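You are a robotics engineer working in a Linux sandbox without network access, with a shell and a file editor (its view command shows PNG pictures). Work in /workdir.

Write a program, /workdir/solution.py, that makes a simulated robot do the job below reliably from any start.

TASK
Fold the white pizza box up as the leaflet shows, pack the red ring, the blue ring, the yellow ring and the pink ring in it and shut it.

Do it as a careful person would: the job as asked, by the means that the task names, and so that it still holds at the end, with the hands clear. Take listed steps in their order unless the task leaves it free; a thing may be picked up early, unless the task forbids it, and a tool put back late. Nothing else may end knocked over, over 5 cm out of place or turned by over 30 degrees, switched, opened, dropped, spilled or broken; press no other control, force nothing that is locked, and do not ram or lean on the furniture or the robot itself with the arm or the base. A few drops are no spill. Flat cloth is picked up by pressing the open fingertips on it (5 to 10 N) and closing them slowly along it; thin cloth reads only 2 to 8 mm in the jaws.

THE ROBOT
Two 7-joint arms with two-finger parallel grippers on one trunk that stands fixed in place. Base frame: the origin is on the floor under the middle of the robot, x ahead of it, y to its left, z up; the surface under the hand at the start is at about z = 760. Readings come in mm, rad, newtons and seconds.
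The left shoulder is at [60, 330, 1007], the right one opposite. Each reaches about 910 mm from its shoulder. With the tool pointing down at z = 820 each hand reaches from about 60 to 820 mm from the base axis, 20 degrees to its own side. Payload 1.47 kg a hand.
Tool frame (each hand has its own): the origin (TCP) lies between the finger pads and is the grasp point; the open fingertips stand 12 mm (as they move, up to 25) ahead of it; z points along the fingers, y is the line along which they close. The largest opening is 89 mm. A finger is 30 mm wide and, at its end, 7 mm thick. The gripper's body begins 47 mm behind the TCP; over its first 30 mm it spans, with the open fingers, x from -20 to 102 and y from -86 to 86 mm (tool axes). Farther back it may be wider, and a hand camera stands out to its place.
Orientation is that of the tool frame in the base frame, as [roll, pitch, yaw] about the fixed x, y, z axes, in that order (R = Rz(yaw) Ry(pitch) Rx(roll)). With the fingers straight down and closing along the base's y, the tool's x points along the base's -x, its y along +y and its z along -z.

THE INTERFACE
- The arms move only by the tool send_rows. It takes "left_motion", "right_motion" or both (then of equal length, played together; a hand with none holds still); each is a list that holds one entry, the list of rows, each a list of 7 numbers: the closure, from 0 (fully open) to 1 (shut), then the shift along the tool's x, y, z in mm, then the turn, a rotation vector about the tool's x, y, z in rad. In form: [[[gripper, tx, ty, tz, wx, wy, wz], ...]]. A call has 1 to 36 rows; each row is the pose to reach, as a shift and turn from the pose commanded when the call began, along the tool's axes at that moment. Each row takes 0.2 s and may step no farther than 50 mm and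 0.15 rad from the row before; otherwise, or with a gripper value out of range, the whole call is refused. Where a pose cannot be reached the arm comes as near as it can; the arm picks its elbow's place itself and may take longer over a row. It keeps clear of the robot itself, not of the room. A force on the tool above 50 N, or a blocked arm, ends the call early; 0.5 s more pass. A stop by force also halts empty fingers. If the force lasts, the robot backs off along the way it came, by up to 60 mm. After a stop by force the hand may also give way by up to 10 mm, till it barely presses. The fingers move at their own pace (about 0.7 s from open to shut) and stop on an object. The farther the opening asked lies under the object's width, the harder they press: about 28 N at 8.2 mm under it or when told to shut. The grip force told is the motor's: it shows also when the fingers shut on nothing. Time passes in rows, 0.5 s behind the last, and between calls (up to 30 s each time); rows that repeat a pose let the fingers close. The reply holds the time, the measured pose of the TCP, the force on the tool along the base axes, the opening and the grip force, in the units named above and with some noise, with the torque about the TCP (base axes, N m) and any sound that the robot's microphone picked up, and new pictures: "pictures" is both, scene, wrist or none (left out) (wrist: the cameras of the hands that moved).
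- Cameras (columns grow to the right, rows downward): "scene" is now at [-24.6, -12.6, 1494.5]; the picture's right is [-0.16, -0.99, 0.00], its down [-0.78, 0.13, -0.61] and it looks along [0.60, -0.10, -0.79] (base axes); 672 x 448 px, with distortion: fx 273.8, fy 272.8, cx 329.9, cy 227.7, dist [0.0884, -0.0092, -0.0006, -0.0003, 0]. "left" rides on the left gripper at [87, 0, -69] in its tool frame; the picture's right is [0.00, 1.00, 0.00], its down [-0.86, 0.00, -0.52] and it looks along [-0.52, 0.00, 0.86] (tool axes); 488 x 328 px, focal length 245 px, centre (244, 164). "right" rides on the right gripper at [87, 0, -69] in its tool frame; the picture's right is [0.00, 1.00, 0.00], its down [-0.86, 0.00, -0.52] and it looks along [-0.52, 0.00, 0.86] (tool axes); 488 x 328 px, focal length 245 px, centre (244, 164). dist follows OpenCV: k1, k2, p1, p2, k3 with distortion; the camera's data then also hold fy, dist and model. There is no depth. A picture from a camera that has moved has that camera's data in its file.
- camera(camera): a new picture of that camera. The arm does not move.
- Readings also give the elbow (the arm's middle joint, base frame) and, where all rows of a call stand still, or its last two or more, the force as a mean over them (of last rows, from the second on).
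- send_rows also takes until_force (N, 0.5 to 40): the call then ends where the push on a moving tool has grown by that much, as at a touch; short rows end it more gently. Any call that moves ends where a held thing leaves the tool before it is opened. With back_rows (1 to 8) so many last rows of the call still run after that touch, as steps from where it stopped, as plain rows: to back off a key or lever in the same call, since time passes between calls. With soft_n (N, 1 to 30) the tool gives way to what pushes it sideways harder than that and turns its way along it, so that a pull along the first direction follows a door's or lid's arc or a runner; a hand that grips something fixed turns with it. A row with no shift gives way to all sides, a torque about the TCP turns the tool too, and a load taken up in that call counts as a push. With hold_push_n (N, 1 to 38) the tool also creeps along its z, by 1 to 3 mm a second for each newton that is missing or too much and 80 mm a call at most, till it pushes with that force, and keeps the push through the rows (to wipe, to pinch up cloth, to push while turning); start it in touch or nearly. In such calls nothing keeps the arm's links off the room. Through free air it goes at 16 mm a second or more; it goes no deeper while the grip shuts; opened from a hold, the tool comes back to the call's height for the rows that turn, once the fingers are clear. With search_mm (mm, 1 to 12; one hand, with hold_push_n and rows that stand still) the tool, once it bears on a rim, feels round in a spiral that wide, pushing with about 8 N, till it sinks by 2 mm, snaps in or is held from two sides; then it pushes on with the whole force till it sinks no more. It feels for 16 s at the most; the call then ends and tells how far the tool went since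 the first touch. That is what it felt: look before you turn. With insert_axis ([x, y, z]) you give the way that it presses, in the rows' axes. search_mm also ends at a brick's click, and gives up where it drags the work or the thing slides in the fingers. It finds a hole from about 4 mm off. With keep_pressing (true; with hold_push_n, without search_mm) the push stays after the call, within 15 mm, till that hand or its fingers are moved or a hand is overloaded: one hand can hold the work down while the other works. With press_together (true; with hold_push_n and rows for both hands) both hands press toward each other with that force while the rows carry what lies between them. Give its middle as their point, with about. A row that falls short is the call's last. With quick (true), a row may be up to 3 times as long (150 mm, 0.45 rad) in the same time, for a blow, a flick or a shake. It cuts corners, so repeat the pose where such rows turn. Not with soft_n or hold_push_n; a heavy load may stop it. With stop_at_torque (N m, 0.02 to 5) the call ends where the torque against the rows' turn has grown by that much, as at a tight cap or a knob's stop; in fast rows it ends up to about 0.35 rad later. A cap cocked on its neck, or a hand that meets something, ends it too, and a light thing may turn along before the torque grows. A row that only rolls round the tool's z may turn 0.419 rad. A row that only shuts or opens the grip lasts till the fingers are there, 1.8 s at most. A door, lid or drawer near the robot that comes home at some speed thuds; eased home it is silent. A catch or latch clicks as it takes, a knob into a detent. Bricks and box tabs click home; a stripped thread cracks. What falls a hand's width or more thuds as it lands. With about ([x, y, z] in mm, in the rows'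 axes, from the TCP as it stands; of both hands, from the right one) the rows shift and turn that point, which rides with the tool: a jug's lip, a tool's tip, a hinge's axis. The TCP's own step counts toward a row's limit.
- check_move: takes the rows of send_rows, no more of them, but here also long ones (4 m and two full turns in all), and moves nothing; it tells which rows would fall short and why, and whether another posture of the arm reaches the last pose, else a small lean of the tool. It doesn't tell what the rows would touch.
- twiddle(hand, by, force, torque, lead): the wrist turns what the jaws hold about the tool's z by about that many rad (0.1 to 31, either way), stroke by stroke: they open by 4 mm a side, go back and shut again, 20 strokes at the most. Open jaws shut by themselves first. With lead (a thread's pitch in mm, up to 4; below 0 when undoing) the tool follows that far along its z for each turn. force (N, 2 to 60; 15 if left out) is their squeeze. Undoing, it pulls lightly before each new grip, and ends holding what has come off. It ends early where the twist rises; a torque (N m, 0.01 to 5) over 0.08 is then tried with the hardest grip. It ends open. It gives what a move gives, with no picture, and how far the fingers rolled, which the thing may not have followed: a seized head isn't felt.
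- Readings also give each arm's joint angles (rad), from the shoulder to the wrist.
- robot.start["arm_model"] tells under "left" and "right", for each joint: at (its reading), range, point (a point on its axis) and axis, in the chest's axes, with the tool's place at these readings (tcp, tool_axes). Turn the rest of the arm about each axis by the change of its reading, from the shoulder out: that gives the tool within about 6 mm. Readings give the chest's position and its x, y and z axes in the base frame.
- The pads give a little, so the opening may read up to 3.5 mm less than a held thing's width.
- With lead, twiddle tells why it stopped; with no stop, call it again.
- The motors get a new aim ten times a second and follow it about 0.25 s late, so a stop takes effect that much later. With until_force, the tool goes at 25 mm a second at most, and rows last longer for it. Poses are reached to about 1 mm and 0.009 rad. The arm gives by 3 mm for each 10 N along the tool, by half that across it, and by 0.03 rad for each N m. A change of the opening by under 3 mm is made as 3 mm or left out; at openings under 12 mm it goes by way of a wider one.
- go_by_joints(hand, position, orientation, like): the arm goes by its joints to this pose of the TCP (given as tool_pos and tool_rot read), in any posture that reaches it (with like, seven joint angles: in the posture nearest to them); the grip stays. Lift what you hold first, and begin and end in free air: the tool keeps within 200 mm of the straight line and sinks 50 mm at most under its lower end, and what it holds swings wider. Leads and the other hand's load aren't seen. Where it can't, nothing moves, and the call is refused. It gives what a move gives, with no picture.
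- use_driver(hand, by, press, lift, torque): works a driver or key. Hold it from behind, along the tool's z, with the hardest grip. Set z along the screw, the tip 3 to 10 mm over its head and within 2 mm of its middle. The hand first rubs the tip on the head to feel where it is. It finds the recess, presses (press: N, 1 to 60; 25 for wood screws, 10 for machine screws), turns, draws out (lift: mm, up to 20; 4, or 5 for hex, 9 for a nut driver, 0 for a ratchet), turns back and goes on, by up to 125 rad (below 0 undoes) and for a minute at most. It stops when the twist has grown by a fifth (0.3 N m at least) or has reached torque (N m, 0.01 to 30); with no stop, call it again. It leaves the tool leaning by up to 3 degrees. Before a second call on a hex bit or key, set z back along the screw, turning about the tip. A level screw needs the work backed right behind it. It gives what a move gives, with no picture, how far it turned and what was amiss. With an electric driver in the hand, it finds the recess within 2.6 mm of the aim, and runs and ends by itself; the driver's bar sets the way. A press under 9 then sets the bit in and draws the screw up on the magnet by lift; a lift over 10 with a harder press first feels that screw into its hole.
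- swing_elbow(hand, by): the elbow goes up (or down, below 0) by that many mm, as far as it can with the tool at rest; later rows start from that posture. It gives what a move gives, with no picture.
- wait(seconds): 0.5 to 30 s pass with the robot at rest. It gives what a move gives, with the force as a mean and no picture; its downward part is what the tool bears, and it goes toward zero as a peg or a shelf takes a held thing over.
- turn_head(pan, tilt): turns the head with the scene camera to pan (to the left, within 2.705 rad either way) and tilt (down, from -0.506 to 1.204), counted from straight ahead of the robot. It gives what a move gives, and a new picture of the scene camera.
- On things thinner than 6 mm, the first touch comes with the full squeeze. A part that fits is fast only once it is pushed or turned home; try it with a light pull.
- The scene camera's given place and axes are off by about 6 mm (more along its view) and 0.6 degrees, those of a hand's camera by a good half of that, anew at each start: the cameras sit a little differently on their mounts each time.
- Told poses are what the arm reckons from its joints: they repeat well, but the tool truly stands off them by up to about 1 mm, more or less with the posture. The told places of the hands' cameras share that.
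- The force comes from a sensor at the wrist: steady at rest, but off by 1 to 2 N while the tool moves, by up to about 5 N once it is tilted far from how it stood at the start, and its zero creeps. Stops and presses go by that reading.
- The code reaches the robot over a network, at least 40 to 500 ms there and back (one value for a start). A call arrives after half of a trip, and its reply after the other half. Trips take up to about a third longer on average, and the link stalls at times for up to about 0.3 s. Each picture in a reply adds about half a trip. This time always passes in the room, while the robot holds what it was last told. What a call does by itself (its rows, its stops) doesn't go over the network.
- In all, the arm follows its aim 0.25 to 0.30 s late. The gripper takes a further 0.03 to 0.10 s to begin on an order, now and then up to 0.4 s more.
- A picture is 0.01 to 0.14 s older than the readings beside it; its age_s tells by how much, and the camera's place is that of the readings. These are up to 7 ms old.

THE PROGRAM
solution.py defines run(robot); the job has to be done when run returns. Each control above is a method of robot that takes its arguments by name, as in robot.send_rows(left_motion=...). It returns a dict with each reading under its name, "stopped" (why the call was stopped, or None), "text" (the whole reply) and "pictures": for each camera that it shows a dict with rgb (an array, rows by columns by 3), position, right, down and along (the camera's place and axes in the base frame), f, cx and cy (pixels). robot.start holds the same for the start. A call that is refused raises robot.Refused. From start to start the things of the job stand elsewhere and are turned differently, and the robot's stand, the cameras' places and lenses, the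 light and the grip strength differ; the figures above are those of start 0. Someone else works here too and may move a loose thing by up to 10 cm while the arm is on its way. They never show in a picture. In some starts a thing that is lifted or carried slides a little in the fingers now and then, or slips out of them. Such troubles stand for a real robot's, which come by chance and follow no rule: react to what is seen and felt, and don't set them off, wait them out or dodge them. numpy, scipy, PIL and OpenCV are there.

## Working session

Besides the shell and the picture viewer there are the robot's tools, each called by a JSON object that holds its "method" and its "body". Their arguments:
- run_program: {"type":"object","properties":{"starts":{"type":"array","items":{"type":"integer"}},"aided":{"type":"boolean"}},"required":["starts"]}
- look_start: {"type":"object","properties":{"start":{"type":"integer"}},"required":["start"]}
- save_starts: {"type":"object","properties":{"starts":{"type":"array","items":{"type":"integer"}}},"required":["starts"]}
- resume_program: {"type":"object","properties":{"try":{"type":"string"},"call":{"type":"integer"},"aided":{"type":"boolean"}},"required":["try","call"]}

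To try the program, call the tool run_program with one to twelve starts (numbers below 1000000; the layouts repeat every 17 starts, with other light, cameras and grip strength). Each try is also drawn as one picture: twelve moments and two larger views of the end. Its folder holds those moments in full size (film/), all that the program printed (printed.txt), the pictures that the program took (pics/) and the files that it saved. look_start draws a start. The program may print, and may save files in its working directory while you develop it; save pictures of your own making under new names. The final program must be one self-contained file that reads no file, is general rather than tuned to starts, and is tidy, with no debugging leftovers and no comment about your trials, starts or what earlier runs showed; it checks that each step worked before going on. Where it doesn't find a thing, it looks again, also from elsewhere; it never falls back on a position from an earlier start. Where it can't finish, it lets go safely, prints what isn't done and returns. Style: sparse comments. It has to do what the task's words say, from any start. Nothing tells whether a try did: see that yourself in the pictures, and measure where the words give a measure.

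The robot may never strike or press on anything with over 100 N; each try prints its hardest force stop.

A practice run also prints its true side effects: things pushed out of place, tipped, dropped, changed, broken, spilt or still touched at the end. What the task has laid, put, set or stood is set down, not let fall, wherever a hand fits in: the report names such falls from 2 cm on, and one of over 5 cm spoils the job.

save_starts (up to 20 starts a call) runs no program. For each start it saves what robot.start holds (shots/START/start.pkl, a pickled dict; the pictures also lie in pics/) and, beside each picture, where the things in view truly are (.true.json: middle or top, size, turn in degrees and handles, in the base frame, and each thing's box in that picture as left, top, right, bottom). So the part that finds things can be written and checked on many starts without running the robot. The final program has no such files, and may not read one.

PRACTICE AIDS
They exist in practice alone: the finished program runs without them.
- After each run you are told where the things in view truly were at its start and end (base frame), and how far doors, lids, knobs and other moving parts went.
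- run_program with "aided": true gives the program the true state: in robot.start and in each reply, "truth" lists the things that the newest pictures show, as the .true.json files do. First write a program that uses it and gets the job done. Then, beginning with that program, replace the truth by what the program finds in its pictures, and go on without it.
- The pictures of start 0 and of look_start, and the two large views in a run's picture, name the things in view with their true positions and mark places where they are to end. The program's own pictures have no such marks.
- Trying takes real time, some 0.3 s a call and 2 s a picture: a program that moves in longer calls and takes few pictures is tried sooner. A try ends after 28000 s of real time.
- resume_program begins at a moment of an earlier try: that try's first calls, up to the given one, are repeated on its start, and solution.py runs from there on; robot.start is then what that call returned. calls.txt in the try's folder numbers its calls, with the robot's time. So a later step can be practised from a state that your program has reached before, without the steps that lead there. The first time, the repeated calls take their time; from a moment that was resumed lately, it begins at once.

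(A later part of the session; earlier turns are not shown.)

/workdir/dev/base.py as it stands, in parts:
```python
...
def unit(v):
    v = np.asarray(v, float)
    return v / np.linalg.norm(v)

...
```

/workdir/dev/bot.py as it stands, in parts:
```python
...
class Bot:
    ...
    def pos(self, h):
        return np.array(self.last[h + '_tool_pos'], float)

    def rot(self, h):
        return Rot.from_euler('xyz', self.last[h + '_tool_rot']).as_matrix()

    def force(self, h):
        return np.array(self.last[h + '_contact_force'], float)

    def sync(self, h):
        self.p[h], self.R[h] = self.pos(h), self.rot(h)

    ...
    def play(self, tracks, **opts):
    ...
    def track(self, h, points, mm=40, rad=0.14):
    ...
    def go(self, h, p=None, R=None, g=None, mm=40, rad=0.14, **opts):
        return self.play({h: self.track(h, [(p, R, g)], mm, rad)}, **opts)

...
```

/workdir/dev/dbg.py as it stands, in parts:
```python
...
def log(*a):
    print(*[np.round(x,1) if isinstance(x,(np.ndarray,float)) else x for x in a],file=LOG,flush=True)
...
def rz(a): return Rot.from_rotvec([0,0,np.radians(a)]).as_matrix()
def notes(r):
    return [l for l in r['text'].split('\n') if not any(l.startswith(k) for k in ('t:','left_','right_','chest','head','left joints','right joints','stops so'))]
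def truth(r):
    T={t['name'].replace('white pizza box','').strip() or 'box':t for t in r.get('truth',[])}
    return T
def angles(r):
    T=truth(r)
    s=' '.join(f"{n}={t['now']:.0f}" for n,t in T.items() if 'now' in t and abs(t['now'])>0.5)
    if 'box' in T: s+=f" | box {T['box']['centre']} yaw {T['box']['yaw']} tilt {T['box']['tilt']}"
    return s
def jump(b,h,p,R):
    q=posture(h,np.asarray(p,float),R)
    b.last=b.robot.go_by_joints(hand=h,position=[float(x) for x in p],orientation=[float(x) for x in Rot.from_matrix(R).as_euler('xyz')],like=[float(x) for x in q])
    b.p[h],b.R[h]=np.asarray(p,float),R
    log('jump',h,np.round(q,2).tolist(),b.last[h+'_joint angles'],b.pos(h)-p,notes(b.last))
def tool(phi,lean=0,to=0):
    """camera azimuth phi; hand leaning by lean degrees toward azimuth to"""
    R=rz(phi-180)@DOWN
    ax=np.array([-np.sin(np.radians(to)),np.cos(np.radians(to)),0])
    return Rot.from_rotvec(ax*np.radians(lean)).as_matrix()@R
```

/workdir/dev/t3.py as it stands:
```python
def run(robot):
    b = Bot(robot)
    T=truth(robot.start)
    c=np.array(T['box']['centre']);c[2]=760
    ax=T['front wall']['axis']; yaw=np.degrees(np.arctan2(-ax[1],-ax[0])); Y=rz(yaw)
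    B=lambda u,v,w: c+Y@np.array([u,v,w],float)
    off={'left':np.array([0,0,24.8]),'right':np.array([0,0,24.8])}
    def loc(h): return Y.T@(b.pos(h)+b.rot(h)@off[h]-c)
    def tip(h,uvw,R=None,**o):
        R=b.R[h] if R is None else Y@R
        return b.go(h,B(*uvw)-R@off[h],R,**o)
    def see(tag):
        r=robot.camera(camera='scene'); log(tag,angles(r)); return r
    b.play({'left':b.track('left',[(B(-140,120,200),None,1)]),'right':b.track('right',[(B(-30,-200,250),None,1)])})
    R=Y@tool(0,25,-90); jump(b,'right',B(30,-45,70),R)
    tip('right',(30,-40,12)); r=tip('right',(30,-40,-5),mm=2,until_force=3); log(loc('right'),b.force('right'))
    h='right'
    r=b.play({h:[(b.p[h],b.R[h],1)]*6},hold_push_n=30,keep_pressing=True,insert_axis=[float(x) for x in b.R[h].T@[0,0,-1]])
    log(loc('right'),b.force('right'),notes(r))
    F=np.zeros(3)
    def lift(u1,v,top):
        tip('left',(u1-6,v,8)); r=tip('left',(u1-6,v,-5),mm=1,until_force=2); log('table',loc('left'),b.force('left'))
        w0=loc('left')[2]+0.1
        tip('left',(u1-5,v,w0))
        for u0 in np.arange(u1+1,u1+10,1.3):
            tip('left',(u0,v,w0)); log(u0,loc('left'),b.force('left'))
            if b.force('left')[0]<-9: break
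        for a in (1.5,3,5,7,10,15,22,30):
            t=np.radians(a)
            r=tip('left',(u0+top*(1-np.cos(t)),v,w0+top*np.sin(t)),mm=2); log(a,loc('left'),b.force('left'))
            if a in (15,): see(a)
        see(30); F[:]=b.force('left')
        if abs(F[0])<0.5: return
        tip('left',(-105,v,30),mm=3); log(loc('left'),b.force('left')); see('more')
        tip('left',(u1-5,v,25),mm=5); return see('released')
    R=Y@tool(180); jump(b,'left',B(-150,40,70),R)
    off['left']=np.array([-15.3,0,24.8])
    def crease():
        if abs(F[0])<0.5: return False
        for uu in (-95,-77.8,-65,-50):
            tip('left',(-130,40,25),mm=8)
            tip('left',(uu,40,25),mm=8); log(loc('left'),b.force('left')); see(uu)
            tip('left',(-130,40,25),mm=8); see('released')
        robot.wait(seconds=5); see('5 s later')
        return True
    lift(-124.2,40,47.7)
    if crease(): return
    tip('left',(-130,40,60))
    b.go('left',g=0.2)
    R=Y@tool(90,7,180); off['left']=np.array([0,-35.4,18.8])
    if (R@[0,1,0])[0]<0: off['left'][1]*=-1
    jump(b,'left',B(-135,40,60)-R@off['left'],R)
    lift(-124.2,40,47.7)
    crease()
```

```bash
cd /workdir; d=$(ls -d runs/* | tail -1); tail -n +2 $d/log.txt | cut -c1-360
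```

```text
[ 30.8 -39.7   4.5] [-0.1 -0.2  0.6]
[ 31.2 -39.3   2.8] [-11.9  -9.2  30.8] []
jump left [0.97, -0.21, -0.43, 2.69, -0.14, 0.65, -2.55] [0.941, -0.206, -0.403, 2.688, -0.131, 0.646, -2.559] [-0.7  0.1  0.4] []
table [-130.4   39.5    0.1] [ 0.1 -0.1 -0.1]
-123.2 [-123.4   40.4   -0.2] [-1.   0.5  1. ]
-121.9 [-123.4   40.3   -0.2] [-2.4  0.8  0.8]
-120.6 [-123.3   40.4   -0.2] [-4.4  1.   1.8]
-119.3 [-122.8   40.8   -0.1] [-6.  -0.1  2.3]
-118.0 [-122.6   41.    -0.1] [-8.2  1.4  4.1]
-116.7 [-122.3   41.3   -0. ] [-9.8  1.9  5.5]
1.5 [-121.9   41.5   -0.1] [-8.1  1.4  2.6]
3 [-121.6   41.6    0.2] [-5.9  0.8 -0.2]
5 [-121.3   41.8    0.9] [-5.6  2.1 -0.7]
7 [-121.4   41.8    2.8] [-5.4  2.3 -1.1]
10 [-120.9   41.7    5.4] [-4.8  1.4 -1.4]
15 [-115.5   40.8   11.6] [ 0.   0.  -0.3]
15  | box [499.0, 103.0, 761.0] yaw -4.0 tilt 0
22 [-113.    40.8   17.7] [ 0.1 -0.2 -0.1]
30 [-110.4   40.1   23.6] [ 0.1  0.  -0.1]
30  | box [499.0, 103.0, 761.0] yaw -4.0 tilt 0
jump left [0.51, -0.14, 0.0, 2.63, -0.1, 0.55, 2.09] [0.447, -0.14, 0.066, 2.627, -0.084, 0.543, 2.084] [ 0.8 -0.5  0.2] []
table [-130.2   39.8    0.8] [ 0.1 -0.1 -0.1]
-123.2 [-122.8   39.6    0.7] [-0.2  0.1 -0.3]
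-121.9 [-121.2   39.4    1.1] [0.1 0.  0.1]
-120.6 [-120.4   39.8    0.9] [ 0.   0.1 -0.1]
-119.3 [-120.    39.7    0.6] [-1.  -0.5  0. ]
-118.0 [-119.4   40.     0.6] [-3.   0.8  0.2]
-116.7 [-119.1   40.     0.4] [-5.2 -0.5  1.4]
-115.4 [-118.9   39.9    0.2] [-6.6  0.1  2.3]
1.5 [-118.8   40.     0.2] [-6.6 -0.1  1. ]
3 [-118.7   40.2    0.8] [-5.6  0.9 -0.4]
5 [-118.7   40.3    2.3] [-5.2  1.1 -0.9]
7 [-118.4   40.3    3.7] [-5.2  1.  -1.3]
10 [-118.    40.6    6.1] [-5.   1.1 -1.7]
15 [-117.4   40.5    9.5] [-5.6  0.9 -2.5]
15 left side=11 | box [500.0, 104.0, 761.0] yaw -4.0 tilt 0
22 [-111.3   39.8   18. ] [-0.1 -0.2  0. ]
30 [-108.9   40.3   24.2] [-0.2 -0.1  0.1]
30  | box [501.0, 104.0, 761.0] yaw -4.0 tilt 0
```

```bash
cd /workdir
python3 - <<'EOF'
s=open('dev/t3.py').read()
i=s.index("        for u0 in np.arange"); j=s.index("        tip('left',(u1-5,v,25),mm=5)")
s=s[:i]+'''        tip('left',(u1-1,v,w0))
        h='left'; p,R,g=b.p[h],b.R[h],b.g[h]
        rows=[(p+Y@[top-np.sqrt(top**2-w**2),0,w],R,g) for w in [0]*6+list(np.arange(2,21,2.))]
        r=b.play({h:rows},hold_push_n=N,insert_axis=[float(x) for x in R.T@Y[:,0]])
        b.sync(h)
        log(loc('left'),b.force('left'),notes(r))
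        see(30); F[:]=b.force('left')
        if abs(F[0])<0.5: return
'''+s[j:]
s=s.replace("def lift(u1,v,top)","def lift(u1,v,top,N)")
i=s.index("    R=Y@tool(180); jump"); j=s.index("    def crease")
s=s[:i]+s[j:]
i=s.index("    lift(-124.2,40,47.7)")
s=s[:i]+'''    b.go('left',g=0.2)
    R=Y@tool(270,7,180); off['left']=np.array([0,-35.4,18.8])
    if (R@[0,1,0])[0]<0: off['left'][1]*=-1
    jump(b,'left',B(-135,40,60)-R@off['left'],R)
    for N in (11,16):
        lift(-124.2,40,47.7,N)
        if crease(): return
        tip('left',(-130,40,20))
'''
s=s.replace("tool(270,7,180)","tool(90,7,180)").replace("        if abs(F[0])<0.5: return False\n","        if abs(F[0])<0.5: return False\n        tip('left',(-130,40,70)); off['left']=np.array([-15.3,0,24.8]); R=Y@tool(180); b.go('left',g=1); jump(b,'left',B(-140,40,70)-R@off['left'],R)\n")
open('dev/t3.py','w').write(s)
EOF
cat dev/base.py dev/bot.py dev/kin.py dev/dbg.py dev/t3.py > solution.py
```

```text
(no output)
```

{"method": "run_program", "body": {"starts": [2], "aided": true}}

```text
start 2: the program ran to its end; ended at 78 s after 40 calls; force stops 0; side effects: ring box is still touched; picture: runs/009_start2/film.png
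truly, at the start (base frame, mm): white pizza box middle [496.0, 101.0, 761.0], turned -4.0 degrees; red ring middle [596.0, -242.0, 780.0], turned 81.0 degrees; white pizza box inside top [496.0, 103.0, 763.0], turned -4.0 degrees; blue ring middle [610.0, -159.0, 780.0], turned 81.0 degrees; yellow ring middle [512.0, -229.0, 780.0], turned 81.0 degrees; pink ring middle [526.0, -145.0, 780.0], turned 81.0 degrees; white pizza box left side middle [395.0, 108.0, 761.0], turned to 0.0 degrees (shut 90.0, open 0.0); white pizza box left front ear middle [389.0, 5.0, 761.0], turned to -0.0 degrees (shut 90.0, open 0.0); white pizza box left back ear middle [402.0, 208.0, 761.0], turned to 0.0 degrees (shut 90.0, open 0.0); white pizza box front wall middle [489.0, 1.0, 761.0], turned to -0.0 degrees (shut 90.0, open 0.0); white pizza box back wall middle [502.0, 202.0, 761.0], turned to -0.0 degrees (shut 90.0, open 0.0); white pizza box wall top middle [487.0, -27.0, 761.0], turned to -0.0 degrees (shut 90.0, open 0.0); white pizza box inner wall middle [485.0, -54.0, 761.0], turned to -0.0 degrees (shut 90.0, open 0.0); white pizza box left lid wing middle [419.0, 306.0, 761.0], turned to 0.0 degrees (shut 90.0, open 0.0); white pizza box right side middle [596.0, 95.0, 761.0], turned to 0.0 degrees (shut 90.0, open 0.0); white pizza box lid middle [508.0, 297.0, 761.0], turned to -0.0 degrees (shut 90.0, open 0.0)
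truly, at the end (base frame, mm): white pizza box middle [502.0, 104.0, 761.0], turned -5.0 degrees; red ring middle [596.0, -242.0, 780.0], turned 81.0 degrees; white pizza box inside top [502.0, 106.0, 763.0], turned -5.0 degrees; blue ring middle [610.0, -159.0, 780.0], turned 81.0 degrees; yellow ring middle [512.0, -229.0, 780.0], turned 81.0 degrees; pink ring middle [526.0, -145.0, 780.0], turned 81.0 degrees; white pizza box front wall middle [493.0, 3.0, 762.0], turned to 0.1 degrees (shut 90.0, open 0.0); white pizza box left side middle [401.0, 112.0, 763.0], turned to 3.8 degrees (shut 90.0, open 0.0); white pizza box wall top middle [491.0, -24.0, 762.0], turned to -0.0 degrees (shut 90.0, open 0.0); white pizza box right side middle [602.0, 96.0, 762.0], turned to 0.1 degrees (shut 90.0, open 0.0); white pizza box right front ear middle [594.0, -6.0, 762.0], turned to 0.0 degrees (shut 90.0, open 0.0); white pizza box left back ear middle [409.0, 212.0, 763.0], turned to 0.0 degrees (shut 90.0, open 0.0); white pizza box inner wall middle [489.0, -51.0, 762.0], turned to -0.0 degrees (shut 90.0, open 0.0); white pizza box left front ear middle [393.0, 10.0, 763.0], turned to 0.0 degrees (shut 90.0, open 0.0); white pizza box back wall middle [510.0, 204.0, 761.0], turned to 0.0 degrees (shut 90.0, open 0.0); white pizza box right back ear middle [610.0, 196.0, 762.0], turned to 0.0 degrees (shut 90.0, open 0.0)
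truly, parts that move: white pizza box left side turns from 90 (shut) to 0 (open) degrees: 0 at the start, 0 to 19.3 on the way, 3.8 at the end; white pizza box left front ear turns from 90 (shut) to 0 (open) degrees: -0 at the start, -0 to -0 on the way, 0 at the end; white pizza box left back ear turns from 90 (shut) to 0 (open) degrees: 0 at the start, 0 to 0 on the way, 0 at the end; white pizza box front wall turns from 90 (shut) to 0 (open) degrees: -0 at the start, -0 to 0.1 on the way, 0.1 at the end; white pizza box back wall turns from 90 (shut) to 0 (open) degrees: -0 at the start, -0 to -0 on the way, 0 at the end; white pizza box wall top turns from 90 (shut) to 0 (open) degrees: -0 at the start, -0 to -0 on the way, -0 at the end; white pizza box inner wall turns from 90 (shut) to 0 (open) degrees: -0 at the start, -0 to -0 on the way, -0 at the end; white pizza box left lid wing turns from 90 (shut) to 0 (open) degrees: 0 at the start, 0 to 0 on the way, -0 at the end
```

```bash
cd /workdir; d=$(ls -d runs/* | tail -1); tail -n +2 $d/log.txt | cut -c1-360
```

```text
[ 30.6 -40.3   4.4] [0.  0.  0.5]
[ 30.8 -39.8   2.7] [-12.6 -10.8  31.4] []
jump left [0.51, -0.14, 0.0, 2.63, -0.1, 0.55, 2.09] [0.433, -0.141, 0.079, 2.63, -0.079, 0.541, 2.079] [-0.2  0.4 -0.7] []
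table [-130.2   39.6    0.6] [-0.1 -0.2  0. ]
[-113.9   43.2   16.3] [-9.4  4.1 -1.1] []
30 left side=19 | box [501.0, 103.0, 761.0] yaw -5.0 tilt 0
released left side=4 | box [501.0, 103.0, 761.0] yaw -5.0 tilt 0
jump left [0.98, -0.3, -0.43, 2.67, -0.18, 0.75, -2.51] [0.941, -0.29, -0.391, 2.676, -0.166, 0.742, -2.525] [ 0.2 -0.1 -0.4] []
[-94.9  40.9  25.1] [ 0.  -0.1 -0.1]
-95 left side=4 | box [501.0, 104.0, 761.0] yaw -5.0 tilt 0
released left side=4 | box [501.0, 104.0, 761.0] yaw -5.0 tilt 0
[-76.9  40.5  25.1] [-0.2  0.1 -0.1]
-77.8 left side=4 | box [501.0, 104.0, 761.0] yaw -5.0 tilt 0
released left side=4 | box [501.0, 104.0, 761.0] yaw -5.0 tilt 0
[-64.5  40.7  24.7] [ 0.2 -0.2  0.1]
-65 left side=4 | box [501.0, 104.0, 761.0] yaw -5.0 tilt 0
released left side=4 | box [501.0, 104.0, 761.0] yaw -5.0 tilt 0
[-49.6  40.1  25. ] [-0.1  0.   0.2]
-50 left side=4 | box [501.0, 104.0, 761.0] yaw -5.0 tilt 0
released left side=4 | box [501.0, 104.0, 761.0] yaw -5.0 tilt 0
5 s later left side=4 | box [502.0, 104.0, 761.0] yaw -5.0 tilt 0
```

```bash
cd /workdir; python3 - <<'EOF'
s=open('dev/t3.py').read()
s=s.replace("[0]*6+list(np.arange(2,21,2.))","[0]*6+list(np.arange(2,21,2.))+[23,26,29,32,34]")
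s=s.replace("tip('left',(u1-5,v,25),mm=5); return","tip('left',(u1-5,v,33),mm=5); return")
s=s.replace("tip('left',(-130,40,25),mm=8)","tip('left',(-130,40,20),mm=12)").replace("(uu,40,25)","(uu+3,40,20 if uu<-60 else 25)").replace("(-95,-77.8,-65,-50)","(-90,-77.8,-71,-65,-50,-35)")
s=s.replace("jump(b,'left',B(-140,40,70)-R@off['left'],R)\n","jump(b,'left',B(-140,40,70)-R@off['left'],R); tip('left',(-130,40,20))\n").replace("            tip('left',(-130,40,20),mm=12)\n","")
s=s.replace("tip('left',(-130,40,20),mm=12); see('released')","tip('left',(-105,40,20),mm=12); see('released')")
open('dev/t3.py','w').write(s)
EOF
cat dev/base.py dev/bot.py dev/kin.py dev/dbg.py dev/t3.py > solution.py
```

```text
(no output)
```

{"method": "run_program", "body": {"starts": [2], "aided": true}}

```text
start 2: the program ran to its end; ended at 94 s after 52 calls; force stops 1, the hardest at 50 N; side effects: ring box is still touched; picture: runs/010_start2/film.png
truly, at the start (base frame, mm): white pizza box middle [496.0, 101.0, 761.0], turned -4.0 degrees; red ring middle [596.0, -242.0, 780.0], turned 81.0 degrees; white pizza box inside top [496.0, 103.0, 763.0], turned -4.0 degrees; blue ring middle [610.0, -159.0, 780.0], turned 81.0 degrees; yellow ring middle [512.0, -229.0, 780.0], turned 81.0 degrees; pink ring middle [526.0, -145.0, 780.0], turned 81.0 degrees; white pizza box left side middle [395.0, 108.0, 761.0], turned to 0.0 degrees (shut 90.0, open 0.0); white pizza box left front ear middle [389.0, 5.0, 761.0], turned to -0.0 degrees (shut 90.0, open 0.0); white pizza box left back ear middle [402.0, 208.0, 761.0], turned to 0.0 degrees (shut 90.0, open 0.0); white pizza box front wall middle [489.0, 1.0, 761.0], turned to -0.0 degrees (shut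 90.0, open 0.0); white pizza box back wall middle [502.0, 202.0, 761.0], turned to -0.0 degrees (shut 90.0, open 0.0); white pizza box wall top middle [487.0, -27.0, 761.0], turned to -0.0 degrees (shut 90.0, open 0.0); white pizza box inner wall middle [485.0, -54.0, 761.0], turned to -0.0 degrees (shut 90.0, open 0.0); white pizza box left lid wing middle [419.0, 306.0, 761.0], turned to 0.0 degrees (shut 90.0, open 0.0); white pizza box right side middle [596.0, 95.0, 761.0], turned to 0.0 degrees (shut 90.0, open 0.0); white pizza box lid middle [508.0, 297.0, 761.0], turned to -0.0 degrees (shut 90.0, open 0.0)
truly, at the end (base frame, mm): white pizza box middle [515.0, 102.0, 761.0], turned -9.0 degrees; red ring middle [596.0, -242.0, 780.0], turned 81.0 degrees; white pizza box inside top [515.0, 103.0, 763.0], turned -9.0 degrees; blue ring middle [610.0, -159.0, 780.0], turned 81.0 degrees; yellow ring middle [512.0, -229.0, 780.0], turned 81.0 degrees; pink ring middle [526.0, -145.0, 780.0], turned 81.0 degrees; white pizza box left side middle [417.0, 117.0, 770.0], turned to 20.3 degrees (shut 90.0, open 0.0); white pizza box front wall middle [499.0, 2.0, 762.0], turned to 0.1 degrees (shut 90.0, open 0.0); white pizza box wall top middle [495.0, -25.0, 762.0], turned to -0.0 degrees (shut 90.0, open 0.0); white pizza box right side middle [614.0, 86.0, 762.0], turned to 0.1 degrees (shut 90.0, open 0.0); white pizza box left back ear middle [433.0, 216.0, 770.0], turned to 0.0 degrees (shut 90.0, open 0.0); white pizza box right front ear middle [598.0, -15.0, 762.0], turned to 0.1 degrees (shut 90.0, open 0.0); white pizza box inner wall middle [490.0, -51.0, 762.0], turned to -0.0 degrees (shut 90.0, open 0.0); white pizza box left front ear middle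 [401.0, 16.0, 770.0], turned to 0.0 degrees (shut 90.0, open 0.0); white pizza box back wall middle [530.0, 201.0, 762.0], turned to 0.0 degrees (shut 90.0, open 0.0); white pizza box right back ear middle [630.0, 185.0, 762.0], turned to 0.1 degrees (shut 90.0, open 0.0)
truly, parts that move: white pizza box left side turns from 90 (shut) to 0 (open) degrees: 0 at the start, 0 to 49.8 on the way, 20.3 at the end; white pizza box left front ear turns from 90 (shut) to 0 (open) degrees: -0 at the start, -0 to -0 on the way, 0 at the end; white pizza box left back ear turns from 90 (shut) to 0 (open) degrees: 0 at the start, 0 to 0 on the way, 0 at the end; white pizza box front wall turns from 90 (shut) to 0 (open) degrees: -0 at the start, -0 to 0.1 on the way, 0.1 at the end; white pizza box back wall turns from 90 (shut) to 0 (open) degrees: -0 at the start, -0 to -0 on the way, 0 at the end; white pizza box wall top turns from 90 (shut) to 0 (open) degrees: -0 at the start, -0 to -0 on the way, -0 at the end; white pizza box inner wall turns from 90 (shut) to 0 (open) degrees: -0 at the start, -0 to -0 on the way, -0 at the end; white pizza box left lid wing turns from 90 (shut) to 0 (open) degrees: 0 at the start, 0 to 0 on the way, 0 at the end
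```

```bash
cd /workdir; d=$(ls -d runs/* | tail -1); tail -n +2 $d/log.txt | cut -c1-360
```

```text
[ 30.8 -39.7   4.5] [-0.3  0.2  0.7]
[ 31.1 -39.3   2.8] [-11.8  -9.   30.9] []
jump left [0.51, -0.14, 0.0, 2.63, -0.1, 0.55, 2.09] [0.433, -0.141, 0.08, 2.63, -0.08, 0.543, 2.082] [-0.1  0.1 -0.1] []
table [-130.3   39.8    0.4] [-0.8 -0.1  1.5]
[-85.9  40.6  34.9] [-0.2  0.  -0.1] []
30 left side=4 | box [502.0, 103.0, 761.0] yaw -5.0 tilt 0
table [-131.    39.7    0.7] [ 0.2 -0.3  0. ]
[-96.1  42.6  34.5] [-9.7  5.1  5.4] []
30 left side=50 | box [505.0, 104.0, 761.0] yaw -6.0 tilt 0
released left side=22 | box [505.0, 104.0, 761.0] yaw -6.0 tilt 0
jump left [0.98, -0.3, -0.43, 2.67, -0.18, 0.75, -2.51] [0.983, -0.291, -0.436, 2.67, -0.176, 0.749, -2.517] [ 0.3  0.1 -0.6] []
[-105.5   42.4   16.3] [ 0.7 -0.3  0.1]
-90 left side=20 | box [515.0, 102.0, 761.0] yaw -9.0 tilt 0
released left side=20 | box [515.0, 102.0, 761.0] yaw -9.0 tilt 0
[-75.9  40.1  20.7] [ 0.  -0.1  0.1]
-77.8 left side=20 | box [515.0, 102.0, 761.0] yaw -9.0 tilt 0
released left side=20 | box [515.0, 102.0, 761.0] yaw -9.0 tilt 0
[-68.8  39.5  21.4] [-0.2 -0.1 -0.3]
-71 left side=20 | box [515.0, 102.0, 761.0] yaw -9.0 tilt 0
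released left side=20 | box [515.0, 102.0, 761.0] yaw -9.0 tilt 0
[-62.9  39.8  21.3] [ 0.  -0.1 -0.1]
-65 left side=20 | box [515.0, 102.0, 761.0] yaw -9.0 tilt 0
released left side=20 | box [515.0, 102.0, 761.0] yaw -9.0 tilt 0
[-47.1  39.5  26.8] [ 0.2 -0.1 -0.2]
-50 left side=20 | box [515.0, 102.0, 761.0] yaw -9.0 tilt 0
released left side=20 | box [515.0, 102.0, 761.0] yaw -9.0 tilt 0
[-32.7  39.1  25.9] [-0.1 -0.1  0.1]
-35 left side=20 | box [515.0, 102.0, 761.0] yaw -9.0 tilt 0
released left side=20 | box [515.0, 102.0, 761.0] yaw -9.0 tilt 0
5 s later left side=20 | box [515.0, 102.0, 761.0] yaw -9.0 tilt 0
```

```bash
cd /workdir
python3 - <<'EOF'
s=open('dev/t3.py').read()
i=s.index("    def crease")
s=s[:i]+'''    def path(a):
        t=np.radians(a)
        if a<90: return (-76.5-47.7*np.cos(t)-1.3*np.sin(t),40,1.3+47.7*np.sin(t)-10)
        return (-76.5-38*np.cos(t)-1.3*np.sin(t),40,1.3+38*np.sin(t)-1.3*np.cos(t))
    def arc(a0,a1,lean=0):
        n=int(abs(a1-a0)/8)+1
        return b.play({'left':[(B(*path(a))-b.R['left']@off['left'],b.R['left'],b.g['left']) for a in np.linspace(a0,a1,n+1)[1:]]})
    b.go('left',g=0.2)
    R=Y@tool(90,7,180); off['left']=np.array([0,-35.4,18.8])
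    if (R@[0,1,0])[0]<0: off['left'][1]*=-1
    jump(b,'left',B(-135,40,60)-R@off['left'],R)
    lift(-124.2,40,47.7,16)
    tip('left',(-130,40,9),mm=8); tip('left',path(22))
    a0=22
    for a in (60,90,90,110,130,150,150,165):
        arc(a0,a); log(loc('left'),b.force('left')); see(a)
        if a==a0+60 and a==90 or a==150 and a0==85: robot.wait(seconds=8); log('held',b.force('left'))
        a0={60:25,90:30,110:45,130:60,150:85 if a0!=85 else 70,165:70}[a]
        arc(a,a0); log(b.force('left')); see('released')
    robot.wait(seconds=10); see('10 s later')
'''
s=s.replace("tip('left',(u1-5,v,33),mm=5); return","tip('left',(-115,v,24),mm=5); tip('left',(-130,v,20),mm=5); return")
open('dev/t3.py','w').write(s)
EOF
cat dev/base.py dev/bot.py dev/kin.py dev/dbg.py dev/t3.py > solution.py
```

```text
(no output)
```

{"method": "run_program", "body": {"starts": [2], "aided": true}}

```text
start 2: the program ran to its end; ended at 118 s after 54 calls; force stops 0; side effects: ring box is still touched; picture: runs/011_start2/film.png
truly, at the start (base frame, mm): white pizza box middle [496.0, 101.0, 761.0], turned -4.0 degrees; red ring middle [596.0, -242.0, 780.0], turned 81.0 degrees; white pizza box inside top [496.0, 103.0, 763.0], turned -4.0 degrees; blue ring middle [610.0, -159.0, 780.0], turned 81.0 degrees; yellow ring middle [512.0, -229.0, 780.0], turned 81.0 degrees; pink ring middle [526.0, -145.0, 780.0], turned 81.0 degrees; white pizza box left side middle [395.0, 108.0, 761.0], turned to 0.0 degrees (shut 90.0, open 0.0); white pizza box left front ear middle [389.0, 5.0, 761.0], turned to -0.0 degrees (shut 90.0, open 0.0); white pizza box left back ear middle [402.0, 208.0, 761.0], turned to 0.0 degrees (shut 90.0, open 0.0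); white pizza box front wall middle [489.0, 1.0, 761.0], turned to -0.0 degrees (shut 90.0, open 0.0); white pizza box back wall middle [502.0, 202.0, 761.0], turned to -0.0 degrees (shut 90.0, open 0.0); white pizza box wall top middle [487.0, -27.0, 761.0], turned to -0.0 degrees (shut 90.0, open 0.0); white pizza box inner wall middle [485.0, -54.0, 761.0], turned to -0.0 degrees (shut 90.0, open 0.0); white pizza box left lid wing middle [419.0, 306.0, 761.0], turned to 0.0 degrees (shut 90.0, open 0.0); white pizza box right side middle [596.0, 95.0, 761.0], turned to 0.0 degrees (shut 90.0, open 0.0); white pizza box lid middle [508.0, 297.0, 761.0], turned to -0.0 degrees (shut 90.0, open 0.0)
truly, at the end (base frame, mm): white pizza box middle [505.0, 103.0, 761.0], turned -5.0 degrees; red ring middle [596.0, -242.0, 780.0], turned 81.0 degrees; white pizza box inside top [506.0, 105.0, 763.0], turned -5.0 degrees; blue ring middle [610.0, -159.0, 780.0], turned 81.0 degrees; yellow ring middle [512.0, -229.0, 780.0], turned 81.0 degrees; pink ring middle [526.0, -145.0, 780.0], turned 81.0 degrees; white pizza box front wall middle [497.0, 3.0, 762.0], turned to 0.1 degrees (shut 90.0, open 0.0); white pizza box left side middle [406.0, 112.0, 769.0], turned to 16.9 degrees (shut 90.0, open 0.0); white pizza box wall top middle [494.0, -24.0, 762.0], turned to -0.0 degrees (shut 90.0, open 0.0); white pizza box right side middle [606.0, 95.0, 762.0], turned to 0.1 degrees (shut 90.0, open 0.0); white pizza box right front ear middle [597.0, -8.0, 762.0], turned to 0.1 degrees (shut 90.0, open 0.0); white pizza box left back ear middle [415.0, 212.0, 768.0], turned to 0.0 degrees (shut 90.0, open 0.0); white pizza box back wall middle [514.0, 204.0, 761.0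], turned to 0.0 degrees (shut 90.0, open 0.0); white pizza box inner wall middle [492.0, -51.0, 762.0], turned to -0.0 degrees (shut 90.0, open 0.0); white pizza box left front ear middle [397.0, 10.0, 768.0], turned to 0.0 degrees (shut 90.0, open 0.0); white pizza box right back ear middle [614.0, 194.0, 762.0], turned to 0.0 degrees (shut 90.0, open 0.0)
truly, parts that move: white pizza box left side turns from 90 (shut) to 0 (open) degrees: 0 at the start, 0 to 45.8 on the way, 16.9 at the end; white pizza box left front ear turns from 90 (shut) to 0 (open) degrees: -0 at the start, -0 to -0 on the way, 0 at the end; white pizza box left back ear turns from 90 (shut) to 0 (open) degrees: 0 at the start, 0 to 0 on the way, 0 at the end; white pizza box front wall turns from 90 (shut) to 0 (open) degrees: -0 at the start, -0 to 0.1 on the way, 0.1 at the end; white pizza box back wall turns from 90 (shut) to 0 (open) degrees: -0 at the start, -0 to -0 on the way, 0 at the end; white pizza box wall top turns from 90 (shut) to 0 (open) degrees: -0 at the start, -0 to -0 on the way, -0 at the end; white pizza box inner wall turns from 90 (shut) to 0 (open) degrees: -0 at the start, -0 to -0 on the way, -0 at the end; white pizza box left lid wing turns from 90 (shut) to 0 (open) degrees: 0 at the start, 0 to 0 on the way, 0 at the end
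```

```bash
cd /workdir; d=$(ls -d runs/* | tail -1); tail -n +2 $d/log.txt | cut -c1-360
```

```text
[ 29.9 -40.3   4.5] [-0.1 -0.1  0.7]
[ 30.5 -39.6   2.8] [-12.2  -9.3  30.8] []
jump left [0.51, -0.14, 0.0, 2.63, -0.1, 0.55, 2.09] [0.442, -0.136, 0.068, 2.625, -0.08, 0.548, 2.075] [ 0.3  0.4 -0.5] []
table [-130.4   40.     0.5] [ 0.  -0.3  0.1]
[-97.2  43.4  34.1] [-9.9  5.9  5. ] []
30 left side=46 | box [505.0, 103.0, 761.0] yaw -5.0 tilt 0
released left side=20 | box [505.0, 103.0, 761.0] yaw -5.0 tilt 0
[-95.   37.   33.1] [-0.1 -0.1 -0.1]
60 left side=20 | box [505.0, 103.0, 761.0] yaw -5.0 tilt 0
[ 0.  -0.2  0. ]
released left side=20 | box [505.0, 103.0, 761.0] yaw -5.0 tilt 0
[-71.1  37.8  40.3] [ 0.  -0.3  0. ]
90 left side=20 | box [505.0, 103.0, 761.0] yaw -5.0 tilt 0
[ 0.1  0.  -0.2]
released left side=20 | box [505.0, 103.0, 761.0] yaw -5.0 tilt 0
[-71.9  37.4  39.9] [ 0.  -0.3 -0.1]
90 left side=20 | box [505.0, 103.0, 761.0] yaw -5.0 tilt 0
held [ 0.  -0.3 -0.1]
[-0.1  0.  -0.2]
released left side=17 | box [505.0, 103.0, 761.0] yaw -5.0 tilt 0
[-58.6  37.9  38.3] [ 0.   0.1 -0.1]
110 left side=17 | box [505.0, 103.0, 761.0] yaw -5.0 tilt 0
[ 0.  -0.2  0. ]
released left side=17 | box [505.0, 103.0, 761.0] yaw -5.0 tilt 0
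[-46.3  37.3  32.7] [-0.1 -0.1 -0.2]
130 left side=17 | box [505.0, 103.0, 761.0] yaw -5.0 tilt 0
[ 0.  -0.1 -0.1]
released left side=17 | box [505.0, 103.0, 761.0] yaw -5.0 tilt 0
[-37.6  37.5  22.7] [-0.2  0.  -0.1]
150 left side=17 | box [505.0, 103.0, 761.0] yaw -5.0 tilt 0
[-0.1 -0.3  0. ]
released left side=17 | box [505.0, 103.0, 761.0] yaw -5.0 tilt 0
[-37.3  38.   22.8] [-0.1 -0.1  0.1]
150 left side=17 | box [505.0, 103.0, 761.0] yaw -5.0 tilt 0
held [-0.1 -0.1  0.1]
[ 0.  -0.4 -0.1]
released left side=17 | box [505.0, 103.0, 761.0] yaw -5.0 tilt 0
[-32.7  37.3  14. ] [ 0.  -0.3 -0.1]
165 left side=17 | box [505.0, 103.0, 761.0] yaw -5.0 tilt 0
[ 0.  -0.3  0.1]
released left side=17 | box [505.0, 103.0, 761.0] yaw -5.0 tilt 0
10 s later left side=17 | box [505.0, 103.0, 761.0] yaw -5.0 tilt 0
```

```bash
cd /workdir; python3 - <<'EOF'
s=open('dev/t3.py').read()
s=s.replace("""        r=robot.camera(camera='scene'); log(tag,angles(r)); return r
""","""        r=robot.camera(camera='scene'); log(tag,angles(r)); T=truth(r)
        if 'box' in T and 'front wall' in T:
            c[:2]=T['box']['centre'][:2]; ax=T['front wall']['axis']; Y[:]=rz(np.degrees(np.arctan2(-ax[1],-ax[0])))
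        return r
""")
s=s.replace("b.R[h].T@[0,0,-1]","b.R[h].T@unit([-0.6,-0.25,-1])")
s=s.replace("    tip('left',(-130,40,9),mm=8); tip('left',path(22))\n    a0=22","    tip('left',(-130,40,6),mm=8); tip('left',path(17))\n    a0=17")
s=s.replace("a0={60:25,90:30,110:45,130:60,150:85 if a0!=85 else 70,165:70}[a]","a0={60:20,90:30,110:40,130:50,150:65 if a0!=65 else 60,165:60}[a]").replace("a==150 and a0==85","a==150 and a0==65")
s=s.replace("    b = Bot(robot)\n","    b = Bot(robot); record(b)\n")
open('dev/t3.py','w').write(s)
open('dev/dbg.py','a').write('''
def record(b):
    import json
    f=open('rec.jsonl','w'); play=b.play
    def p2(tracks,**o):
        r=play(tracks,**o)
        if not r['stopped'] and not o.get('hold_push_n'):
            for h in tracks:
                f.write(json.dumps(dict(h=h,q=list(r[h+'_joint angles']),F=list(r[h+'_contact_force']),M=list(r[h+'_moment']),p=list(r[h+'_tool_pos']),rot=list(r[h+'_tool_rot']),cp=list(map(float,b.p[h])),cR=b.R[h].tolist()))+'\\n'); f.flush()
        return r
    b.play=p2
''')
EOF
cat dev/base.py dev/bot.py dev/kin.py dev/dbg.py dev/t3.py > solution.py
```

```text
(no output)
```

{"method": "run_program", "body": {"starts": [2], "aided": true}}

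```text
start 2: the program ran to its end; ended at 120 s after 51 calls; force stops 0; side effects: ring box is still touched; picture: runs/012_start2/film.png
truly, at the start (base frame, mm): white pizza box middle [496.0, 101.0, 761.0], turned -4.0 degrees; red ring middle [596.0, -242.0, 780.0], turned 81.0 degrees; white pizza box inside top [496.0, 103.0, 763.0], turned -4.0 degrees; blue ring middle [610.0, -159.0, 780.0], turned 81.0 degrees; yellow ring middle [512.0, -229.0, 780.0], turned 81.0 degrees; pink ring middle [526.0, -145.0, 780.0], turned 81.0 degrees; white pizza box left side middle [395.0, 108.0, 761.0], turned to 0.0 degrees (shut 90.0, open 0.0); white pizza box left front ear middle [389.0, 5.0, 761.0], turned to -0.0 degrees (shut 90.0, open 0.0); white pizza box left back ear middle [402.0, 208.0, 761.0], turned to 0.0 degrees (shut 90.0, open 0.0); white pizza box front wall middle [489.0, 1.0, 761.0], turned to -0.0 degrees (shut 90.0, open 0.0); white pizza box back wall middle [502.0, 202.0, 761.0], turned to -0.0 degrees (shut 90.0, open 0.0); white pizza box wall top middle [487.0, -27.0, 761.0], turned to -0.0 degrees (shut 90.0, open 0.0); white pizza box inner wall middle [485.0, -54.0, 761.0], turned to -0.0 degrees (shut 90.0, open 0.0); white pizza box left lid wing middle [419.0, 306.0, 761.0], turned to 0.0 degrees (shut 90.0, open 0.0); white pizza box right side middle [596.0, 95.0, 761.0], turned to 0.0 degrees (shut 90.0, open 0.0); white pizza box lid middle [508.0, 297.0, 761.0], turned to -0.0 degrees (shut 90.0, open 0.0)
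truly, at the end (base frame, mm): white pizza box middle [494.0, 100.0, 761.0], turned -4.0 degrees; red ring middle [596.0, -242.0, 780.0], turned 81.0 degrees; white pizza box inside top [494.0, 102.0, 763.0], turned -4.0 degrees; blue ring middle [610.0, -159.0, 780.0], turned 81.0 degrees; yellow ring middle [512.0, -229.0, 780.0], turned 81.0 degrees; pink ring middle [526.0, -145.0, 780.0], turned 81.0 degrees; white pizza box front wall middle [486.0, 0.0, 762.0], turned to 0.1 degrees (shut 90.0, open 0.0); white pizza box left side middle [393.0, 108.0, 761.0], turned to 0.0 degrees (shut 90.0, open 0.0); white pizza box wall top middle [484.0, -27.0, 762.0], turned to -0.0 degrees (shut 90.0, open 0.0); white pizza box left back ear middle [400.0, 207.0, 762.0], turned to 0.0 degrees (shut 90.0, open 0.0); white pizza box right front ear middle [587.0, -9.0, 762.0], turned to 0.0 degrees (shut 90.0, open 0.0); white pizza box right side middle [594.0, 93.0, 762.0], turned to 0.1 degrees (shut 90.0, open 0.0); white pizza box back wall middle [501.0, 201.0, 761.0], turned to 0.0 degrees (shut 90.0, open 0.0); white pizza box inner wall middle [483.0, -54.0, 762.0], turned to -0.0 degrees (shut 90.0, open 0.0); white pizza box left front ear middle [386.0, 5.0, 762.0], turned to 0.0 degrees (shut 90.0, open 0.0); white pizza box right back ear middle [601.0, 193.0, 762.0], turned to 0.0 degrees (shut 90.0, open 0.0)
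truly, parts that move: white pizza box left side turns from 90 (shut) to 0 (open) degrees: 0 at the start, 0 to 0 on the way, 0 at the end; white pizza box left front ear turns from 90 (shut) to 0 (open) degrees: -0 at the start, -0 to -0 on the way, 0 at the end; white pizza box left back ear turns from 90 (shut) to 0 (open) degrees: 0 at the start, 0 to 0 on the way, 0 at the end; white pizza box front wall turns from 90 (shut) to 0 (open) degrees: -0 at the start, -0 to 0.1 on the way, 0.1 at the end; white pizza box back wall turns from 90 (shut) to 0 (open) degrees: -0 at the start, -0 to -0 on the way, 0 at the end; white pizza box wall top turns from 90 (shut) to 0 (open) degrees: -0 at the start, -0 to -0 on the way, -0 at the end; white pizza box inner wall turns from 90 (shut) to 0 (open) degrees: -0 at the start, -0 to -0 on the way, -0 at the end; white pizza box left lid wing turns from 90 (shut) to 0 (open) degrees: 0 at the start, 0 to 0 on the way, -0 at the end
```

```bash
cd /workdir; d=$(ls -d runs/* | tail -1); tail -n +2 $d/log.txt | cut -c1-360
```

```text
[ 30.8 -39.7   4.5] [-0.3  0.2  0.7]
[ 30.  -40.1   3.1] [ 9.9  4.3 24.7] []
jump left [0.51, -0.14, 0.0, 2.63, -0.1, 0.55, 2.09] [0.428, -0.143, 0.089, 2.627, -0.08, 0.552, 2.086] [-0.4 -0.   0.4] []
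table [-130.6   39.8    0.5] [-0.2 -0.1  0.3]
[-31.   40.5  34.9] [-0.1 -0.1 -0.1] []
30  | box [495.0, 101.0, 761.0] yaw -4.0 tilt 0
[-101.    39.5   32.8] [ 0.1  0.2 -0.1]
60  | box [495.0, 101.0, 761.0] yaw -4.0 tilt 0
[ 0.1 -0.2  0. ]
released  | box [495.0, 101.0, 761.0] yaw -4.0 tilt 0
[-77.2  40.   39.2] [-0.1 -0.1 -0.1]
90  | box [494.0, 101.0, 761.0] yaw -4.0 tilt 0
[-0.1 -0.1 -0.3]
released  | box [494.0, 101.0, 761.0] yaw -4.0 tilt 0
[-76.9  39.7  38.8] [ 0.  -0.1 -0.1]
90  | box [494.0, 101.0, 761.0] yaw -4.0 tilt 0
held [ 0.  -0.1 -0.1]
[-0.1 -0.1  0. ]
released  | box [494.0, 101.0, 761.0] yaw -4.0 tilt 0
[-64.9  40.1  37.4] [ 0.  -0.1 -0.3]
110  | box [494.0, 101.0, 761.0] yaw -4.0 tilt 0
[ 0.  -0.2  0.1]
released  | box [494.0, 101.0, 761.0] yaw -4.0 tilt 0
[-52.9  40.   31.4] [ 0.  -0.1  0. ]
130  | box [494.0, 101.0, 761.0] yaw -4.0 tilt 0
[ 0.  -0.2  0. ]
released  | box [494.0, 101.0, 761.0] yaw -4.0 tilt 0
[-43.4  39.2  21.6] [ 0.1 -0.1  0. ]
150  | box [494.0, 100.0, 761.0] yaw -4.0 tilt 0
[ 0.  -0.1  0.2]
released  | box [494.0, 100.0, 761.0] yaw -4.0 tilt 0
[-43.8  39.9  21.6] [-0.2  0.  -0.2]
150  | box [494.0, 100.0, 761.0] yaw -4.0 tilt 0
held [-0.2  0.  -0.2]
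[ 0.  -0.5 -0.1]
released  | box [494.0, 100.0, 761.0] yaw -4.0 tilt 0
[-40.3  39.9  12. ] [ 0.  -0.2  0.1]
165  | box [494.0, 100.0, 761.0] yaw -4.0 tilt 0
[ 0.1 -0.2 -0.1]
released  | box [494.0, 100.0, 761.0] yaw -4.0 tilt 0
10 s later  | box [494.0, 100.0, 761.0] yaw -4.0 tilt 0
```

```bash
cd /workdir; cat > dev/t3.py <<'EOF'

def run(robot):
    b = Bot(robot); record(b)
    T=truth(robot.start)
    c=np.array(T['box']['centre']);c[2]=760
    ax=T['front wall']['axis']; yaw=np.degrees(np.arctan2(-ax[1],-ax[0])); Y=rz(yaw)
    B=lambda u,v,w: c+Y@np.array([u,v,w],float)
    off={'left':np.array([0,0,24.8]),'right':np.array([0,0,24.8])}
    def loc(h): return Y.T@(b.pos(h)+b.rot(h)@off[h]-c)
    def tip(h,uvw,R=None,**o):
        R=b.R[h] if R is None else Y@R
        return b.go(h,B(*uvw)-R@off[h],R,**o)
    def tips(h,pts,**o):
        return b.play({h:[(B(*p)-b.R[h]@off[h],b.R[h],b.g[h]) for p in pts]},**o)
    def see(tag):
        r=robot.camera(camera='scene'); log(tag,angles(r)); T=truth(r)
        if 'box' in T and 'front wall' in T:
            c[:2]=T['box']['centre'][:2]; ax=T['front wall']['axis']; Y[:]=rz(np.degrees(np.arctan2(-ax[1],-ax[0])))
        return r
    b.play({'left':b.track('left',[(B(-140,120,200),None,0.2)]),'right':b.track('right',[(B(-30,-200,250),None,1)])})
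    R=Y@tool(0,25,-90); jump(b,'right',B(30,-45,70),R)
    R=Y@tool(90,3.5,180); off['left']=np.array([0,-35.4,18.8])
    if (R@[0,1,0])[0]<0: off['left'][1]*=-1
    jump(b,'left',B(-135,40,40)-R@off['left'],R)
    tip('right',(30,-40,9)); r=tip('right',(30,-40,-5),mm=2,until_force=3)
    h='right'
    r=b.play({h:[(b.p[h],b.R[h],1)]*6},hold_push_n=30,keep_pressing=True,insert_axis=[float(x) for x in b.R[h].T@unit([-0.45,-0.2,-1])])
    log(loc('right'),b.force('right'),notes(r))
    tip('left',(-130,40,4)); r=tip('left',(-130,40,-5),mm=1,until_force=2); log('table',loc('left'),b.force('left'))
    wt=loc('left')[2]
    def arcpt(a,d,dw=0):
        t=np.radians(a); return (-76.5-(47.7-d)*np.cos(t),40,wt+dw+47.7*np.sin(t)-d*np.sin(t)*0.3)
    for d in (6,7,8,5,9):
        tips('left',[(-128,40,wt-1)]+[arcpt(0,x,-1) for x in np.linspace(0,d,5)]); log('in',loc('left'),b.force('left'))
        tips('left',[arcpt(a,d+a/12) for a in np.arange(2,25,2)]); log('up',loc('left'),b.force('left'))
        if b.force('left')[0]<-3:
            tips('left',[arcpt(a,d+2) for a in np.arange(27,55,3)]); log('up',loc('left'),b.force('left')); see('lift')
            if b.force('left')[0]<-2: break
        tip('left',(-130,40,25)); see('fail'); tip('left',(-130,40,3))
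    else: return
    tips('left',[arcpt(a,d) for a,d in ((48,4),(40,2),(32,0),(28,-5),(24,-8))]); see('released')
    def path(a):
        t=np.radians(a)
        if a<90: return (-76.5-47.7*np.cos(t)-1.3*np.sin(t),40,1.3+47.7*np.sin(t)-12)
        return (-76.5-36*np.cos(t)-1.3*np.sin(t),40,1.3+36*np.sin(t)-1.3*np.cos(t))
    def arc(a0,a1,lean=0):
        n=int(abs(a1-a0)/8)+1
        return tips('left',[path(a) for a in np.linspace(a0,a1,n+1)[1:]])
    tip('left',(-130,40,4),mm=8); tip('left',path(18))
    a0=18
    for a,a1,w in ((70,22,0),(93,30,0),(93,30,8),(113,40,0),(133,50,0),(153,60,0),(153,60,8),(170,60,0)):
        arc(a0,a); log(loc('left'),b.force('left')); see(a)
        if w: robot.wait(seconds=w); log('held',b.force('left'))
        a0=a1
        arc(a,a0); log(b.force('left')); see('released')
    robot.wait(seconds=10); see('10 s later')
EOF
cat dev/base.py dev/bot.py dev/kin.py dev/dbg.py dev/t3.py > solution.py
```

```text
(no output)
```

{"method": "run_program", "body": {"starts": [2], "aided": true}}

```text
start 2: the program ran to its end; ended at 119 s after 52 calls; force stops 0; side effects: ring box is still touched; picture: runs/013_start2/film.png
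truly, at the start (base frame, mm): white pizza box middle [496.0, 101.0, 761.0], turned -4.0 degrees; red ring middle [596.0, -242.0, 780.0], turned 81.0 degrees; white pizza box inside top [496.0, 103.0, 763.0], turned -4.0 degrees; blue ring middle [610.0, -159.0, 780.0], turned 81.0 degrees; yellow ring middle [512.0, -229.0, 780.0], turned 81.0 degrees; pink ring middle [526.0, -145.0, 780.0], turned 81.0 degrees; white pizza box left side middle [395.0, 108.0, 761.0], turned to 0.0 degrees (shut 90.0, open 0.0); white pizza box left front ear middle [389.0, 5.0, 761.0], turned to -0.0 degrees (shut 90.0, open 0.0); white pizza box left back ear middle [402.0, 208.0, 761.0], turned to 0.0 degrees (shut 90.0, open 0.0); white pizza box front wall middle [489.0, 1.0, 761.0], turned to -0.0 degrees (shut 90.0, open 0.0); white pizza box back wall middle [502.0, 202.0, 761.0], turned to -0.0 degrees (shut 90.0, open 0.0); white pizza box wall top middle [487.0, -27.0, 761.0], turned to -0.0 degrees (shut 90.0, open 0.0); white pizza box inner wall middle [485.0, -54.0, 761.0], turned to -0.0 degrees (shut 90.0, open 0.0); white pizza box left lid wing middle [419.0, 306.0, 761.0], turned to 0.0 degrees (shut 90.0, open 0.0); white pizza box right side middle [596.0, 95.0, 761.0], turned to 0.0 degrees (shut 90.0, open 0.0); white pizza box lid middle [508.0, 297.0, 761.0], turned to -0.0 degrees (shut 90.0, open 0.0)
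truly, at the end (base frame, mm): white pizza box middle [496.0, 101.0, 761.0], turned -4.0 degrees; red ring middle [596.0, -242.0, 780.0], turned 81.0 degrees; white pizza box inside top [496.0, 103.0, 763.0], turned -4.0 degrees; blue ring middle [610.0, -159.0, 780.0], turned 81.0 degrees; yellow ring middle [512.0, -229.0, 780.0], turned 81.0 degrees; pink ring middle [526.0, -145.0, 780.0], turned 81.0 degrees; white pizza box left side middle [420.0, 107.0, 786.0], turned to 89.6 degrees (shut 90.0, open 0.0); white pizza box front wall middle [489.0, 1.0, 762.0], turned to 0.1 degrees (shut 90.0, open 0.0); white pizza box left back ear middle [412.0, 204.0, 785.0], turned to -32.5 degrees (shut 90.0, open 0.0); white pizza box wall top middle [486.0, -27.0, 762.0], turned to -0.0 degrees (shut 90.0, open 0.0); white pizza box right side middle [597.0, 94.0, 762.0], turned to 0.1 degrees (shut 90.0, open 0.0); white pizza box right front ear middle [589.0, -8.0, 762.0], turned to 0.0 degrees (shut 90.0, open 0.0); white pizza box back wall middle [504.0, 202.0, 762.0], turned to 0.1 degrees (shut 90.0, open 0.0); white pizza box inner wall middle [484.0, -53.0, 762.0], turned to -0.0 degrees (shut 90.0, open 0.0); white pizza box left front ear middle [397.0, 11.0, 785.0], turned to -32.5 degrees (shut 90.0, open 0.0); white pizza box right back ear middle [604.0, 194.0, 762.0], turned to 0.1 degrees (shut 90.0, open 0.0)
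truly, parts that move: white pizza box left side turns from 90 (shut) to 0 (open) degrees: 0 at the start, 0 to 156.7 on the way, 89.6 at the end; white pizza box left front ear turns from 90 (shut) to 0 (open) degrees: -0 at the start, -62.2 to -0 on the way, -32.5 at the end; white pizza box left back ear turns from 90 (shut) to 0 (open) degrees: 0 at the start, -62.1 to 0 on the way, -32.5 at the end; white pizza box front wall turns from 90 (shut) to 0 (open) degrees: -0 at the start, -0 to 0.1 on the way, 0.1 at the end; white pizza box back wall turns from 90 (shut) to 0 (open) degrees: -0 at the start, -0 to 0.1 on the way, 0.1 at the end; white pizza box wall top turns from 90 (shut) to 0 (open) degrees: -0 at the start, -0 to -0 on the way, -0 at the end; white pizza box inner wall turns from 90 (shut) to 0 (open) degrees: -0 at the start, -0 to -0 on the way, -0 at the end; white pizza box left lid wing turns from 90 (shut) to 0 (open) degrees: 0 at the start, 0 to 0 on the way, -0 at the end
```

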